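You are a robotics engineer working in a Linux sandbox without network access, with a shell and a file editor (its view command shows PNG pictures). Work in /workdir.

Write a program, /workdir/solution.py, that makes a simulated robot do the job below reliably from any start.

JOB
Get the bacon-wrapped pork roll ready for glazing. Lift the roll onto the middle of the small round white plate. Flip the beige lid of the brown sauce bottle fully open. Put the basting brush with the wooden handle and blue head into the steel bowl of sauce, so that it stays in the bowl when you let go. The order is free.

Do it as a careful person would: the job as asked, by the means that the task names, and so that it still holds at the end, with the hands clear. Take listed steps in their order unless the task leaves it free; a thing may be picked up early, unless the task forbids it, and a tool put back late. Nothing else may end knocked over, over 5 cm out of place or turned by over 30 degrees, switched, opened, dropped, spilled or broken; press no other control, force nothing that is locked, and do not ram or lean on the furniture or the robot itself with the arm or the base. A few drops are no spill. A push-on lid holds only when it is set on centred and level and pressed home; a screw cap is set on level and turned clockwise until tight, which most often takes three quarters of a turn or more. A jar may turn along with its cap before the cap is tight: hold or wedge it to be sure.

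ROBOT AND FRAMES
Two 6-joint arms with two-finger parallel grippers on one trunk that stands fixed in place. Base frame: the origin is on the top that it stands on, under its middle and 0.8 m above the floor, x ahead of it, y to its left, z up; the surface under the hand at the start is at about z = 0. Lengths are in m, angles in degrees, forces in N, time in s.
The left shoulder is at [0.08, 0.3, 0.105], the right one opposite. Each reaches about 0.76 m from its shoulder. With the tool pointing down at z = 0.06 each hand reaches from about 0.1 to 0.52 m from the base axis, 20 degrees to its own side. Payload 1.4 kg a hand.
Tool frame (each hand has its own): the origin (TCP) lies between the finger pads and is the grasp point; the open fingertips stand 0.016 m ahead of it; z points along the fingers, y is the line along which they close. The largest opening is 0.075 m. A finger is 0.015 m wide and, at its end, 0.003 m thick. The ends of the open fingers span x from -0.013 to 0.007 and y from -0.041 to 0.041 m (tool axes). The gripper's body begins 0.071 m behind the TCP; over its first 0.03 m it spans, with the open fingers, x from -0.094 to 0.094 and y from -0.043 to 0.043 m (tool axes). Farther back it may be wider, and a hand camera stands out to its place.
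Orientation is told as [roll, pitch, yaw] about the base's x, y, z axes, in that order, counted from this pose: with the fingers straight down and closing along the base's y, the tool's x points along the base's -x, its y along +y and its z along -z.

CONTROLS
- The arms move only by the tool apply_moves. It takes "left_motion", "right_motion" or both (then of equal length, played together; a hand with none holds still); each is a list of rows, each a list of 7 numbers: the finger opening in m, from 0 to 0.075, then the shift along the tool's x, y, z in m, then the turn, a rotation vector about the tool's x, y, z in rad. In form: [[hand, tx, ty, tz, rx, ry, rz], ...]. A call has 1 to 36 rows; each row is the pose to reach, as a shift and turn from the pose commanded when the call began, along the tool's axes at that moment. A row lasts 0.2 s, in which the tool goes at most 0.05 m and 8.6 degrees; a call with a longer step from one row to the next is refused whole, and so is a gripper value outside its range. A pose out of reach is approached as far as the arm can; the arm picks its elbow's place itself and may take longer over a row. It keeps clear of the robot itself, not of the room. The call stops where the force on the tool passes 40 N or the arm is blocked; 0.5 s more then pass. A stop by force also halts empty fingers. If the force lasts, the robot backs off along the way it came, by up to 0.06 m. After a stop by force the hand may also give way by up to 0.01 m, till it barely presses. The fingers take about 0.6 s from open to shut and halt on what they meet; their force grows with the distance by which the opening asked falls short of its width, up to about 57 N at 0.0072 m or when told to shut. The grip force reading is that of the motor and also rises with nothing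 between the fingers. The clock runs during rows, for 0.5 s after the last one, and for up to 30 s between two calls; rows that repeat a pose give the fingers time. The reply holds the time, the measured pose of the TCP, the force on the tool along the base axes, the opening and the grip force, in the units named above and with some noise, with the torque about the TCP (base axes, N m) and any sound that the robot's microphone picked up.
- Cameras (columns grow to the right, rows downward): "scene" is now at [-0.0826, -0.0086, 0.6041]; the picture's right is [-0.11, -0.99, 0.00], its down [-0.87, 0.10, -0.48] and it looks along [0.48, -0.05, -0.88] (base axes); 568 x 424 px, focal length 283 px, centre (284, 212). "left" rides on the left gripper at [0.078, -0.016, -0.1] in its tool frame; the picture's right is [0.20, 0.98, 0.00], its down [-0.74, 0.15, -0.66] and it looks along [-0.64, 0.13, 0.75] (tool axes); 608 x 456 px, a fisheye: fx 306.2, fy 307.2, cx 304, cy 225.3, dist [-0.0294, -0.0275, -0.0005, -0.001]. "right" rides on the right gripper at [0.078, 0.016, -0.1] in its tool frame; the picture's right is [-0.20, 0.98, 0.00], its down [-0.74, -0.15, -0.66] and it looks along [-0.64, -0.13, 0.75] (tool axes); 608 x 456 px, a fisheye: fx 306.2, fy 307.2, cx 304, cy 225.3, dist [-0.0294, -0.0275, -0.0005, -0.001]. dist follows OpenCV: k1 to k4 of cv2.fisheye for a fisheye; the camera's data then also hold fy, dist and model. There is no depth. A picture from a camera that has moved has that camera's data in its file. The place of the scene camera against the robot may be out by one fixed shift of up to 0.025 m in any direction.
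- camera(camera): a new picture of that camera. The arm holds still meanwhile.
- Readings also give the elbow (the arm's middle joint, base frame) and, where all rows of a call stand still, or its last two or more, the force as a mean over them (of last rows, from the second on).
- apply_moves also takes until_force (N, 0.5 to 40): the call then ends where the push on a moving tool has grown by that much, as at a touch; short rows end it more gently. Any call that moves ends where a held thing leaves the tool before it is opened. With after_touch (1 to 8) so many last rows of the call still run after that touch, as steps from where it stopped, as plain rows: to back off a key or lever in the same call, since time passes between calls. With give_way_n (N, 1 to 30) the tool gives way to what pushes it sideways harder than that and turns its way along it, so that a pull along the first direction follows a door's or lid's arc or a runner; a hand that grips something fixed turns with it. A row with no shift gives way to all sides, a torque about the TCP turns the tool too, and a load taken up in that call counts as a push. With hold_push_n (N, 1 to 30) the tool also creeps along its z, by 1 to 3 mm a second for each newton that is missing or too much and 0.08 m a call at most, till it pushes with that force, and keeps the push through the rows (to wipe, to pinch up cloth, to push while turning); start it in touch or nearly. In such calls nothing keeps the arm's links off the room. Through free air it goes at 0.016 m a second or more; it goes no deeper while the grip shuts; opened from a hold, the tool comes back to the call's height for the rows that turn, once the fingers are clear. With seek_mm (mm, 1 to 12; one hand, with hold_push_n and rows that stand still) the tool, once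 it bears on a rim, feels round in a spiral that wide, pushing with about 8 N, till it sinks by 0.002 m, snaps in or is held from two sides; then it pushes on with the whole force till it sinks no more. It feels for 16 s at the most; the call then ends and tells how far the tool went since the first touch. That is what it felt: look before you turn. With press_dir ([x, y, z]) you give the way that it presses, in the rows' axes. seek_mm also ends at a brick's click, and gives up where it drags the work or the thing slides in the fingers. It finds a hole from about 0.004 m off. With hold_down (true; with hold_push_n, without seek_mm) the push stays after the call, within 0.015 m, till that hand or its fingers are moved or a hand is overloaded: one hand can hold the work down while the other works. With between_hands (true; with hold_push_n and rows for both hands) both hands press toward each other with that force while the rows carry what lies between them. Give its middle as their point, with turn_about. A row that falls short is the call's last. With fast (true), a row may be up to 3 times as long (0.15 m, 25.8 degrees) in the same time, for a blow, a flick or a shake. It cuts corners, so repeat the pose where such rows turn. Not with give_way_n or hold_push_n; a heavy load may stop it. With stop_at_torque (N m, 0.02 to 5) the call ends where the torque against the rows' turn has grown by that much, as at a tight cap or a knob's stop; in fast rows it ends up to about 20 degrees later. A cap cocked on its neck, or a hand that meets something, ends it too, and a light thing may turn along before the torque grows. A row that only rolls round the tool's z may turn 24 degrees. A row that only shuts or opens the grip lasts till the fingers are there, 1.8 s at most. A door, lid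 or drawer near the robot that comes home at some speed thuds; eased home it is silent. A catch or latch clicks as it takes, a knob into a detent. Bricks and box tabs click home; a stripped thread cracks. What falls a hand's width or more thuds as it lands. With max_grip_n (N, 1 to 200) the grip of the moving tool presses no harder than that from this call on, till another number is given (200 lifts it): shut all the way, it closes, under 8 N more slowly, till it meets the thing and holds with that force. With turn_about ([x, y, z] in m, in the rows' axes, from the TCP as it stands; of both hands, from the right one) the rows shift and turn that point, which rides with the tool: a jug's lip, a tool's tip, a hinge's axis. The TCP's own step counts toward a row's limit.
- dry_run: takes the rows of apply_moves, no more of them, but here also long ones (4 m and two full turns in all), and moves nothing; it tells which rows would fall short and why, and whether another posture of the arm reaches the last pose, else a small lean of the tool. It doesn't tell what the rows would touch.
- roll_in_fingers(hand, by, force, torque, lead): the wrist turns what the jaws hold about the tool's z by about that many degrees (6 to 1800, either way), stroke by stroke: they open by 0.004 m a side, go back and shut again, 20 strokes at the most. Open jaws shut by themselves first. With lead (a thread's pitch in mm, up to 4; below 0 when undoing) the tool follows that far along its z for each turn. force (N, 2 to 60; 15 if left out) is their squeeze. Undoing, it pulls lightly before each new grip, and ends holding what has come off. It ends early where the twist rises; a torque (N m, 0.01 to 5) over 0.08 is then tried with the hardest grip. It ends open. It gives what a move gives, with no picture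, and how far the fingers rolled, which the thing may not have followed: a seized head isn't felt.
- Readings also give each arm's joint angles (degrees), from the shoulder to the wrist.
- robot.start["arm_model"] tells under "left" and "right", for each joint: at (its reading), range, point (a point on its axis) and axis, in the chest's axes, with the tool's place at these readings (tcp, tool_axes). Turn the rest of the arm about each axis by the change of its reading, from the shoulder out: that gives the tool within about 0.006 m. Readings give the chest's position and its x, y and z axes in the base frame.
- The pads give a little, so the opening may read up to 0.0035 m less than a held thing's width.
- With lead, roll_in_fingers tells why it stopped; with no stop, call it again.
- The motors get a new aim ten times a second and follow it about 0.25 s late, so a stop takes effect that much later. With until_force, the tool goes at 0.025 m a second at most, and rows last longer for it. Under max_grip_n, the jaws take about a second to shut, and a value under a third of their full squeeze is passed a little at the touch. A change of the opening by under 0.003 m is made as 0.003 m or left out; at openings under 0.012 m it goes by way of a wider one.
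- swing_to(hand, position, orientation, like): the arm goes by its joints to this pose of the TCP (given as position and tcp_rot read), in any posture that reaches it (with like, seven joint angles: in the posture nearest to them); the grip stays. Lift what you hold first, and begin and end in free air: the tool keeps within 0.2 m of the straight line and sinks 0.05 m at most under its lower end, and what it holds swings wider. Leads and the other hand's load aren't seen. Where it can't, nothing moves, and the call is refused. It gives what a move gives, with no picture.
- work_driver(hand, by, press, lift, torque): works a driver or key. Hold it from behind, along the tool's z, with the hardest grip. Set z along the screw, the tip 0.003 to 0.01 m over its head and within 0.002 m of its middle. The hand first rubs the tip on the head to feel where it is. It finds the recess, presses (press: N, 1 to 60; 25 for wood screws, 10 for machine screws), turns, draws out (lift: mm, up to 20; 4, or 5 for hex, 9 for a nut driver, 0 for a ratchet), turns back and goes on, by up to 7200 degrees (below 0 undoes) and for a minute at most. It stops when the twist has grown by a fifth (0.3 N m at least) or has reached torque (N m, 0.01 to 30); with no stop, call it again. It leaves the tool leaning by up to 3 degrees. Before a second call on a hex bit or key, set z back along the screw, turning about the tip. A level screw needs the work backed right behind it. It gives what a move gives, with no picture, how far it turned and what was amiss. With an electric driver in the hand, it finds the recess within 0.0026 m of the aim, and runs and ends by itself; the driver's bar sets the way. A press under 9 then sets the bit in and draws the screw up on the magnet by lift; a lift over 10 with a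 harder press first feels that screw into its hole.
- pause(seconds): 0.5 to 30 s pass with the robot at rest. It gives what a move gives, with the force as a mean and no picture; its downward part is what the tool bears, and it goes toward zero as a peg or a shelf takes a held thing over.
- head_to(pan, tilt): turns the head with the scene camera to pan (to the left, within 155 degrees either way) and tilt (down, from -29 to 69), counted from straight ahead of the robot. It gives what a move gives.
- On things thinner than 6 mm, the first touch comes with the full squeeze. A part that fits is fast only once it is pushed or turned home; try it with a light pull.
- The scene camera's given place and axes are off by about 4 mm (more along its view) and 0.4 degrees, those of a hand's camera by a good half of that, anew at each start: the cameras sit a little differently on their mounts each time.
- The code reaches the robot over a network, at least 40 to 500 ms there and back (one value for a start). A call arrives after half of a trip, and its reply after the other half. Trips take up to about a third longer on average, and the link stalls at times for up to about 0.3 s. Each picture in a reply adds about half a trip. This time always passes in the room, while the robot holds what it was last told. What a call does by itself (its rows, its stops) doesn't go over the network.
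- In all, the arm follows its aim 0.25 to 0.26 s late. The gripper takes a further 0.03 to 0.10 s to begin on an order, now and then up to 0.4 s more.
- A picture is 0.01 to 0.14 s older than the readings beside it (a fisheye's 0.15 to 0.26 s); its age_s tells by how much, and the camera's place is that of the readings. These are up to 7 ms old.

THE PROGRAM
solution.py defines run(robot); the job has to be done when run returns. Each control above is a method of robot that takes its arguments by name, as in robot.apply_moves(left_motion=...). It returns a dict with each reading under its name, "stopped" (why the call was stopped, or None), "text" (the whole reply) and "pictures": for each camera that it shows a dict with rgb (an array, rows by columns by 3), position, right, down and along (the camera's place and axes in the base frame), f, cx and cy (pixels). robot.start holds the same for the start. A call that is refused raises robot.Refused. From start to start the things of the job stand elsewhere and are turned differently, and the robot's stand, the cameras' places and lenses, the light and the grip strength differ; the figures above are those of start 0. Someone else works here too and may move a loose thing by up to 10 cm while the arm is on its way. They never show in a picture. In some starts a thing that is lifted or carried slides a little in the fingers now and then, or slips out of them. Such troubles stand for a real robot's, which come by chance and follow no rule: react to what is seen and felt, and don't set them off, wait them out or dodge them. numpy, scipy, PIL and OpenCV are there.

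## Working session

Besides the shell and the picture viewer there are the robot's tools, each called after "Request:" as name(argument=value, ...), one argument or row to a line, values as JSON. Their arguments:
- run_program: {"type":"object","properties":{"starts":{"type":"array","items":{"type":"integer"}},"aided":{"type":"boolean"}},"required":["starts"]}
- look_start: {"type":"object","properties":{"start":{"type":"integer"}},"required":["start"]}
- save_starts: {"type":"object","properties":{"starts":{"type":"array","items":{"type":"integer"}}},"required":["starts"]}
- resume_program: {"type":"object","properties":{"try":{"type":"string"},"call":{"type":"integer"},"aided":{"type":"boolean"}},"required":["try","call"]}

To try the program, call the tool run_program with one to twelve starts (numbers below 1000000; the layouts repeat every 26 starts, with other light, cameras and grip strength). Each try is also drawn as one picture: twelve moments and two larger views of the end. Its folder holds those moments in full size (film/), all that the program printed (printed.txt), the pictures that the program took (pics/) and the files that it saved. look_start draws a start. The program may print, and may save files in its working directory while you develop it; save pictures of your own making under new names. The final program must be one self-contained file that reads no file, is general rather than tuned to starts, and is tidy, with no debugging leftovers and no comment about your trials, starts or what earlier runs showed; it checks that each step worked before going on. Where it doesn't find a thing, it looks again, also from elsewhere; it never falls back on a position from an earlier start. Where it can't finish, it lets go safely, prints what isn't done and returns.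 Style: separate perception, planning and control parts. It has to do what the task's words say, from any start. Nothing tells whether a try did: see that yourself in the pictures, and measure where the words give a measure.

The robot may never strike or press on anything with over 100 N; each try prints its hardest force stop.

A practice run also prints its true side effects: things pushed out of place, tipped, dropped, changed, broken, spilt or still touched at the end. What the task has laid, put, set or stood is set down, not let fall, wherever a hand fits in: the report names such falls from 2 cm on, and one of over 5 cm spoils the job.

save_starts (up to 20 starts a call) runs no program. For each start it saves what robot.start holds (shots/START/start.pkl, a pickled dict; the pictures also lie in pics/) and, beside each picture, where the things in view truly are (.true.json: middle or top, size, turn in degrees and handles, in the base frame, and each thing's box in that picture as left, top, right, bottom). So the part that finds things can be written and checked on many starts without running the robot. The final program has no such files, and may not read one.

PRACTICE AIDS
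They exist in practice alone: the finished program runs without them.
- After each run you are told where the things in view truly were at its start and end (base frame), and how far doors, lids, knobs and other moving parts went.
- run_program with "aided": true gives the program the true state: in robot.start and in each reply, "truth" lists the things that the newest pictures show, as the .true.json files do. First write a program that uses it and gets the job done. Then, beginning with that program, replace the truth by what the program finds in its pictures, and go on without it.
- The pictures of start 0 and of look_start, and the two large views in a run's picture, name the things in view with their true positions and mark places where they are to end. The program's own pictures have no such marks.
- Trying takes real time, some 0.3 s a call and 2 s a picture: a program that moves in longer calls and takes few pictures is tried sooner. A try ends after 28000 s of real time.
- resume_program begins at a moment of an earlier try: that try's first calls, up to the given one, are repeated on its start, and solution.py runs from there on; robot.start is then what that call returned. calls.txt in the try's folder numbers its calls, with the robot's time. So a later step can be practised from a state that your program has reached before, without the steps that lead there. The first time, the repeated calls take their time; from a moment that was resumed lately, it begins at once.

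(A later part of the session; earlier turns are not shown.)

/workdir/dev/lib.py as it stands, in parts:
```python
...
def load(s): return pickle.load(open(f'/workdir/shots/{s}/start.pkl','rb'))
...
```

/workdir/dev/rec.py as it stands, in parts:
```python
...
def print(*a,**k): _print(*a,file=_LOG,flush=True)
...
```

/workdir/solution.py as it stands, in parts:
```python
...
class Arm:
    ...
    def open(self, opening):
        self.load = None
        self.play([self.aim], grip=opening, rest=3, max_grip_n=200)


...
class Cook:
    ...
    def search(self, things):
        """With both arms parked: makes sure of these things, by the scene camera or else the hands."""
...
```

View /workdir/runs/037_start204/film.png

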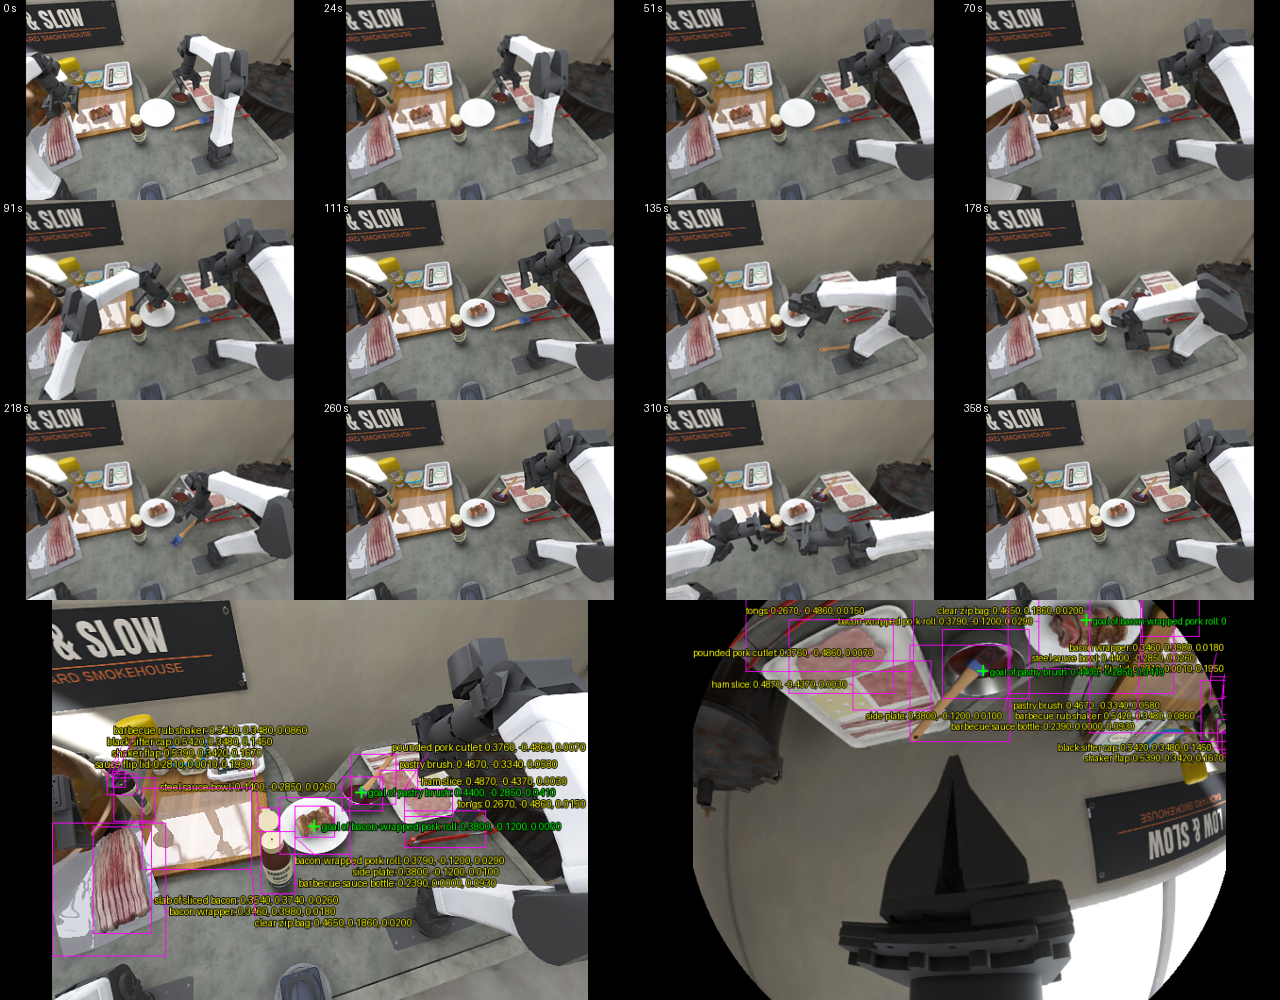

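View /workdir/runs/037_start208/film.png

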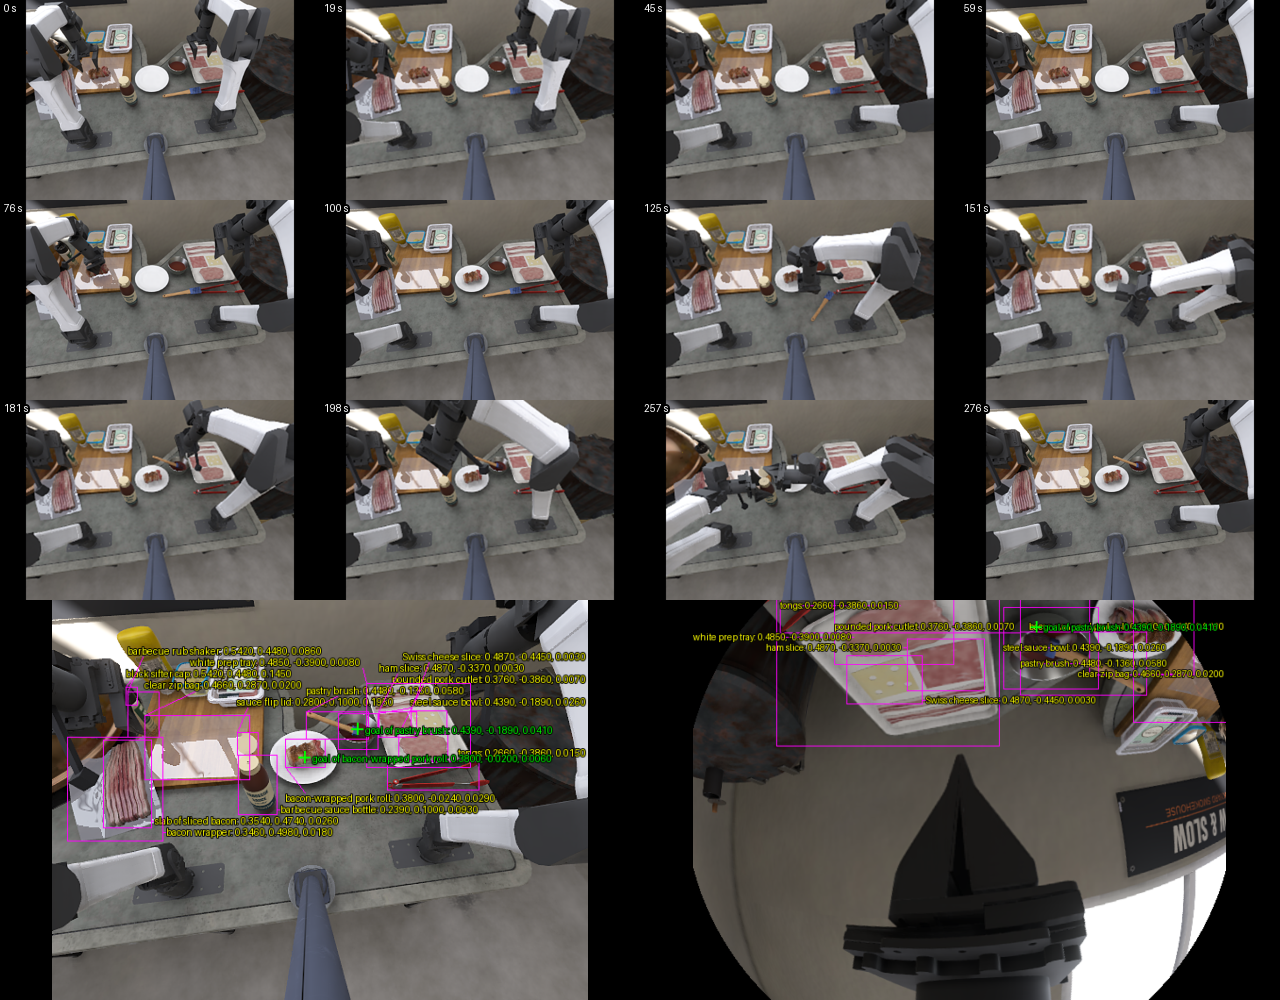

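View /workdir/runs/037_start211/film.png

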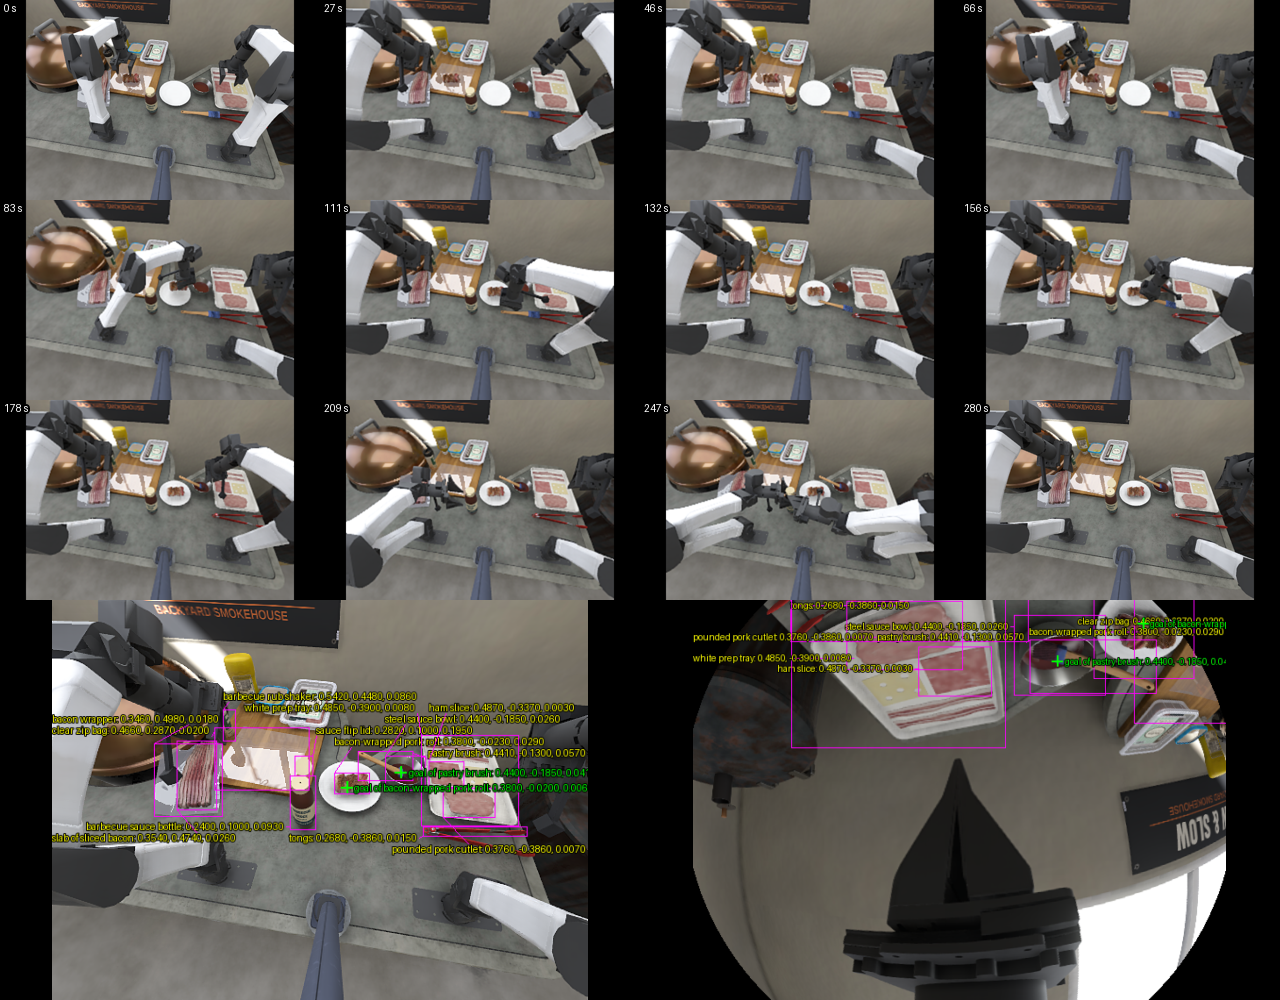

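```bash
cd /workdir && ls runs/037_start208 runs/037_start208/pics | head -120; cat runs/037_start208/calls.txt | cut -c1-160 | head -150
```

```text
runs/037_start208:
calls.txt
film
film.png
pics
printed.txt
solution.py

runs/037_start208/pics:
000_left.json
000_left.png
000_right.json
000_right.png
000_scene.json
000_scene.png
002_left.json
002_left.png
004_left.json
004_left.png
007_left.json
007_left.png
009_left.json
009_left.png
012_left.json
012_left.png
014_left.json
014_left.png
017_left.json
017_left.png
020_right.json
020_right.png
023_right.json
023_right.png
025_right.json
025_right.png
028_right.json
028_right.png
030_right.json
030_right.png
033_right.json
033_right.png
035_right.json
035_right.png
038_scene.json
038_scene.png
039_scene.json
039_scene.png
040_scene.json
040_scene.png
042_left.json
042_left.png
048_left.json
048_left.png
054_left.json
054_left.png
055_scene.json
055_scene.png
058_left.json
058_left.png
060_left.json
060_left.png
066_left.json
066_left.png
069_left.json
069_left.png
071_scene.json
071_scene.png
073_right.json
073_right.png
077_right.json
077_right.png
087_scene.json
087_scene.png
089_right.json
089_right.png
096_right.json
096_right.png
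104_right.json
104_right.png
105_scene.json
105_scene.png
107_right.json
107_right.png
110_right.json
110_right.png
116_right.json
116_right.png
119_right.json
119_right.png
121_scene.json
121_scene.png
122_scene.json
122_scene.png
124_left.json
124_left.png
128_right.json
128_right.png
131_left.json
131_left.png
136_right.json
136_right.png
141_right.json
141_right.png
144_right.json
144_right.png
157_right.json
157_right.png
162_right.json
162_right.png
165_right.json
165_right.png
169_scene.json
169_scene.png
1 1.7 s apply_moves
2 1.8 s camera
3 4.5 s apply_moves
4 4.7 s camera
5 8.1 s apply_moves
6 8.3 s camera
7 11.3 s apply_moves
8 11.6 s camera
9 13.7 s apply_moves
10 13.8 s camera
11 16.3 s apply_moves
12 16.5 s camera
13 18.9 s apply_moves
14 19.1 s camera
15 21.2 s apply_moves
16 22.9 s apply_moves
17 23.1 s camera
18 26.1 s apply_moves
19 26.3 s camera
20 29.9 s apply_moves
21 30.1 s camera
22 33.8 s apply_moves
23 34.0 s camera
24 36.5 s apply_moves
25 36.7 s camera
26 39.6 s apply_moves
27 39.9 s camera
28 42.4 s apply_moves
29 42.6 s camera
30 44.9 s apply_moves
31 57.2 s camera
32 58.1 s camera
33 58.6 s camera
34 61.6 s apply_moves
35 61.9 s camera
36 62.5 s dry_run
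37 62.8 s dry_run
38 63.2 s dry_run
39 66.3 s apply_moves
40 66.5 s camera
41 68.0 s apply_moves
42 71.0 s apply_moves
43 74.5 s apply_moves
44 75.8 s apply_moves
45 76.0 s camera
46 76.4 s camera
47 82.2 s apply_moves
48 82.4 s camera
49 84.3 s apply_moves
50 84.5 s camera
51 85.8 s apply_moves
52 87.0 s apply_moves
53 88.7 s apply_moves
54 90.6 s apply_moves
55 90.8 s camera
56 95.4 s apply_moves
57 95.6 s camera
58 100.1 s apply_moves
59 100.3 s camera
60 104.0 s apply_moves
61 104.2 s camera
62 105.5 s dry_run
63 110.0 s apply_moves
64 110.2 s camera
65 112.4 s apply_moves
66 115.3 s apply_moves
67 117.2 s apply_moves
68 121.1 s apply_moves
69 123.0 s apply_moves
70 124.7 s apply_moves
71 128.3 s apply_moves
72 128.5 s camera
73 134.1 s apply_moves
74 134.3 s camera
75 135.5 s dry_run
76 136.3 s dry_run
77 137.4 s dry_run
78 142.8 s apply_moves
79 143.0 s camera
80 145.2 s apply_moves
81 148.1 s apply_moves
82 149.7 s apply_moves
83 150.8 s apply_moves
84 154.3 s apply_moves
85 155.8 s apply_moves
86 156.0 s camera
87 156.4 s camera
88 162.8 s apply_moves
89 163.1 s camera
90 167.3 s apply_moves
91 167.5 s camera
92 168.9 s apply_moves
93 170.0 s apply_moves
94 171.6 s apply_moves
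95 173.7 s apply_moves
96 175.4 s apply_moves
97 175.6 s camera
98 180.8 s apply_moves
99 181.0 s camera
100 184.5 s apply_moves
101 184.7 s camera
102 185.4 s camera
103 189.6 s apply_moves
104 189.8 s camera
105 192.4 s apply_moves
106 198.1 s apply_moves
107 198.3 s camera
108 201.7 s apply_moves
109 207.5 s apply_moves
110 207.7 s camera
111 210.8 s apply_moves
112 215.1 s apply_moves
113 220.1 s apply_moves
114 220.3 s camera
115 221.7 s apply_moves
116 225.0 s apply_moves
117 227.5 s apply_moves
118 227.7 s camera
119 229.5 s apply_moves
120 231.2 s apply_moves
121 231.4 s camera
122 232.8 s apply_moves
123 235.3 s apply_moves
124 237.2 s apply_moves
125 238.7 s apply_moves
126 240.0 s apply_moves
127 241.3 s apply_moves
128 242.7 s apply_moves
129 244.0 s apply_moves
130 245.4 s apply_moves
131 246.9 s apply_moves
132 249.0 s apply_moves
133 249.2 s camera
134 257.5 s apply_moves
135 258.6 s apply_moves
136 262.1 s apply_moves
137 262.3 s camera
138 264.3 s apply_moves
139 266.2 s apply_moves
140 266.4 s camera
141 270.8 s apply_moves
142 275.8 s apply_moves
143 276.0 s camera
```

```bash
cd /workdir && python3 - <<'E'
from PIL import Image, ImageDraw
import os
def sheet(run,names,out):
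    W,H=608,456
    im=Image.new('RGB',(W*3,H*((len(names)+2)//3)))
    for i,n in enumerate(names):
        p=Image.open(f'runs/{run}/pics/{n}.png').convert('RGB').resize((W,H))
        ImageDraw.Draw(p).text((5,5),n,fill=(255,255,0))
        im.paste(p,(W*(i%3),H*(i//3)))
    im.save(out)
sheet('037_start208',['071_scene','073_right','077_right','087_scene','089_right','096_right'],'/tmp/s208.png')
print(sorted(f for f in os.listdir('runs/037_start211/pics') if f.endswith('png')))
E
sed -n 55,100p runs/037_start211/calls.txt; cmp solution.py runs/037_start211/solution.py && echo same
```

```text
['000_left.png', '000_right.png', '000_scene.png', '002_left.png', '004_left.png', '007_left.png', '009_left.png', '012_left.png', '014_left.png', '017_left.png', '020_right.png', '023_right.png', '025_right.png', '028_right.png', '030_right.png', '033_right.png', '035_right.png', '038_scene.png', '039_scene.png', '040_scene.png', '042_left.png', '048_left.png', '054_left.png', '055_scene.png', '058_left.png', '060_left.png', '066_left.png', '069_left.png', '071_scene.png', '073_right.png', '077_right.png', '084_right.png', '085_scene.png', '090_scene.png', '092_right.png', '097_right.png', '105_right.png', '107_scene.png', '109_right.png', '111_right.png', '118_right.png', '121_right.png', '123_scene.png', '124_scene.png', '126_left.png', '130_right.png', '133_left.png', '138_right.png', '144_right.png', '147_right.png', '164_right.png', '169_right.png', '172_right.png', '176_scene.png']
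55 92.0 s camera
56 98.0 s apply_moves
57 98.2 s camera
58 102.7 s apply_moves
59 102.9 s camera
60 106.2 s apply_moves
61 106.4 s camera
62 107.3 s dry_run
63 111.3 s apply_moves
64 111.5 s camera
65 113.5 s apply_moves
66 116.5 s apply_moves
67 118.4 s apply_moves
68 121.8 s apply_moves
69 123.5 s apply_moves
70 123.8 s camera
71 124.2 s camera
72 126.7 s apply_moves
73 128.5 s apply_moves
74 132.1 s apply_moves
75 132.3 s camera
76 137.6 s apply_moves
77 137.9 s camera
78 139.0 s dry_run
79 139.8 s dry_run
80 143.3 s apply_moves
81 143.5 s camera
82 145.4 s apply_moves
83 148.3 s apply_moves
84 150.3 s apply_moves
85 151.5 s apply_moves
86 154.2 s apply_moves
87 156.0 s apply_moves
88 156.2 s camera
89 156.7 s camera
90 161.0 s apply_moves
91 161.2 s camera
92 164.9 s apply_moves
93 165.1 s camera
94 166.5 s apply_moves
95 167.7 s apply_moves
96 168.8 s apply_moves
97 170.5 s apply_moves
98 172.3 s apply_moves
99 172.5 s camera
100 178.1 s apply_moves
same
```

View /tmp/s208.png

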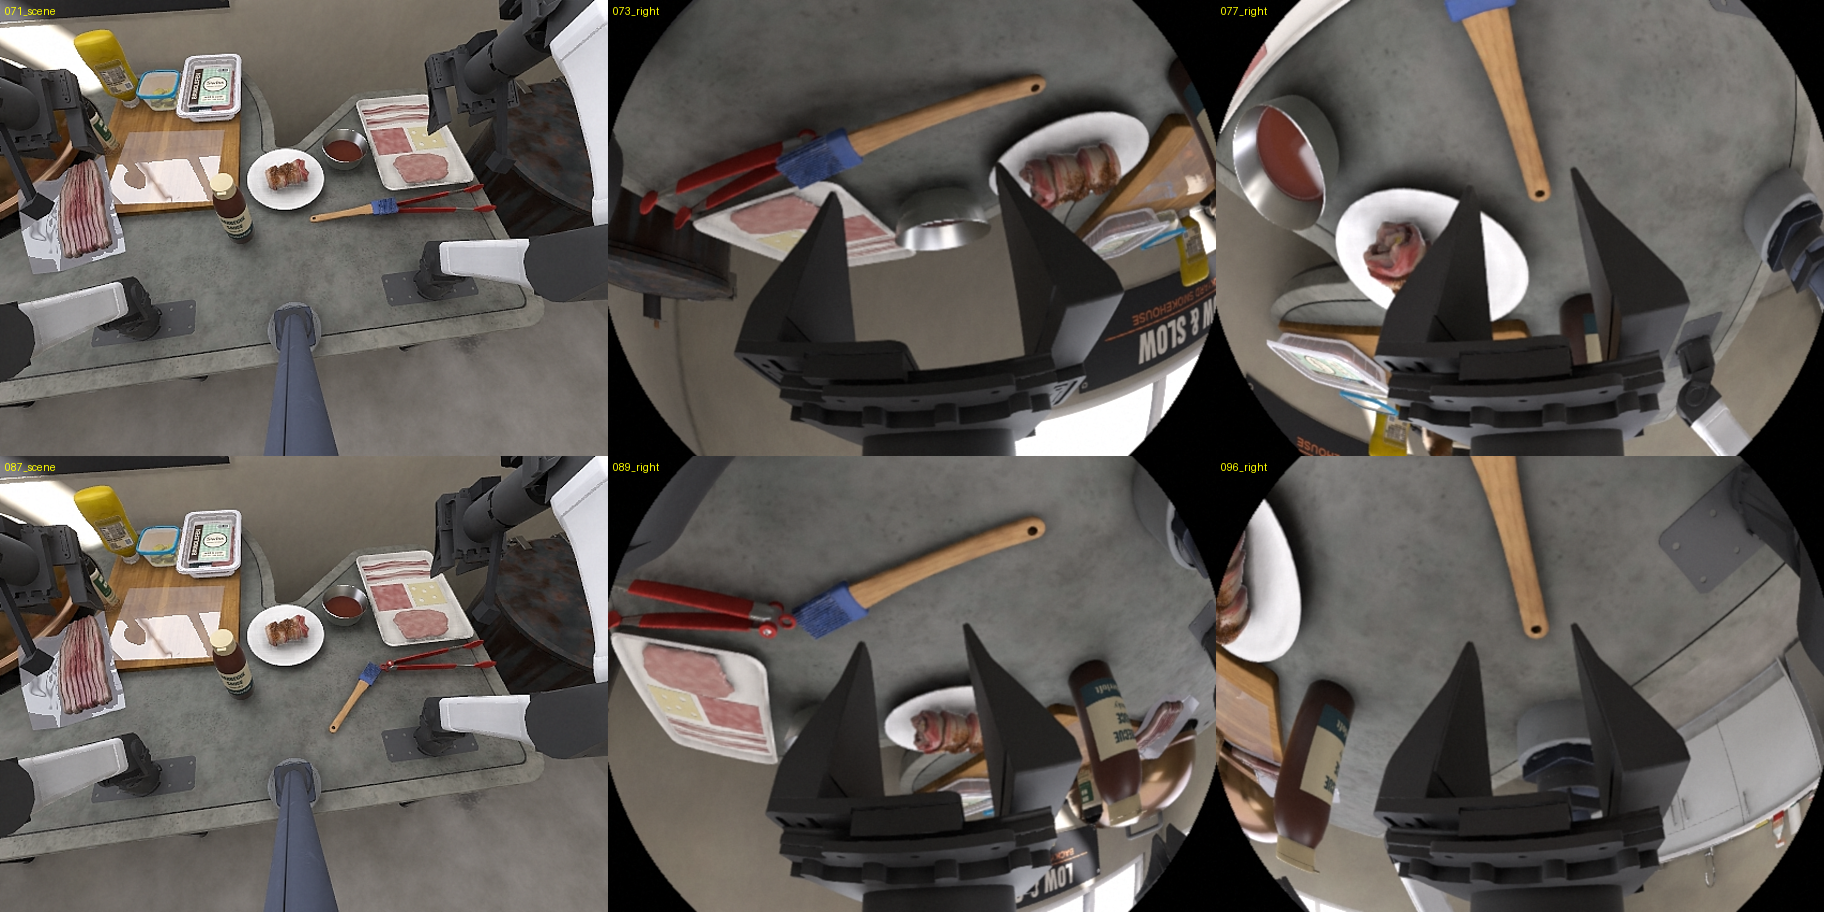

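```bash
cd /workdir && python3 - <<'E'
from PIL import Image, ImageDraw
import json
def sheet(run,names,out):
    W,H=608,456
    im=Image.new('RGB',(W*3,H*((len(names)+2)//3)))
    for i,n in enumerate(names):
        p=Image.open(f'runs/{run}/pics/{n}.png').convert('RGB').resize((W,H))
        ImageDraw.Draw(p).text((5,5),n,fill=(255,255,0))
        im.paste(p,(W*(i%3),H*(i//3)))
    im.save(out)
sheet('037_start211',['071_scene','077_right','084_right','085_scene','090_scene','092_right'],'/tmp/s211.png')
for n in ['077_right','084_right']:
    print(n,json.load(open(f'runs/037_start211/pics/{n}.json')).get('position'))
E
python3 -c "
import ast;src=open('/workdir/solution.py').read();ast.parse(src)
import re
print([l for l in src.splitlines() if re.search(r'\bopen\(|pickle|truth|imwrite|np\.save|np\.load|imread',l)])"
```

```text
077_right [0.2299, -0.2136, 0.2036]
084_right [0.233, -0.2137, 0.1693]
['    def open(self, opening):', '            arm.open(arm.opening + 0.026)', '            arm.open(width)', '            arm.open(grasp.opening)', '        arm.open(arm.opening + 0.026)', '        plan.holder.open(FULL_OPENING)']
```

View /tmp/s211.png

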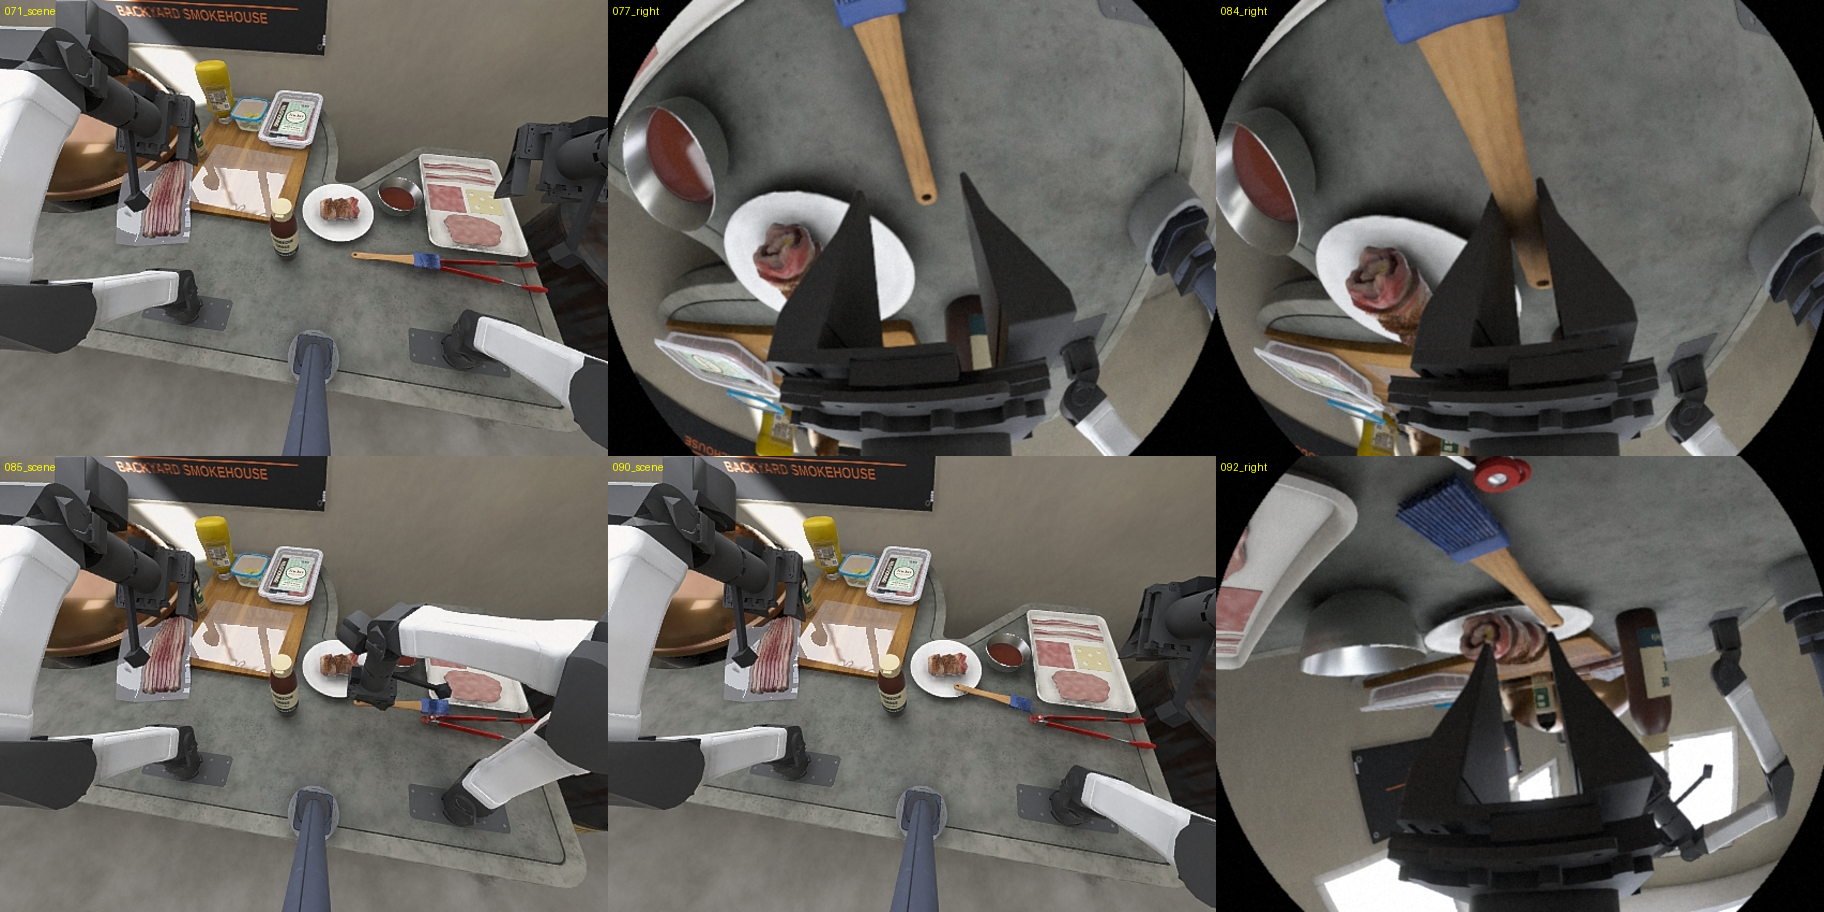

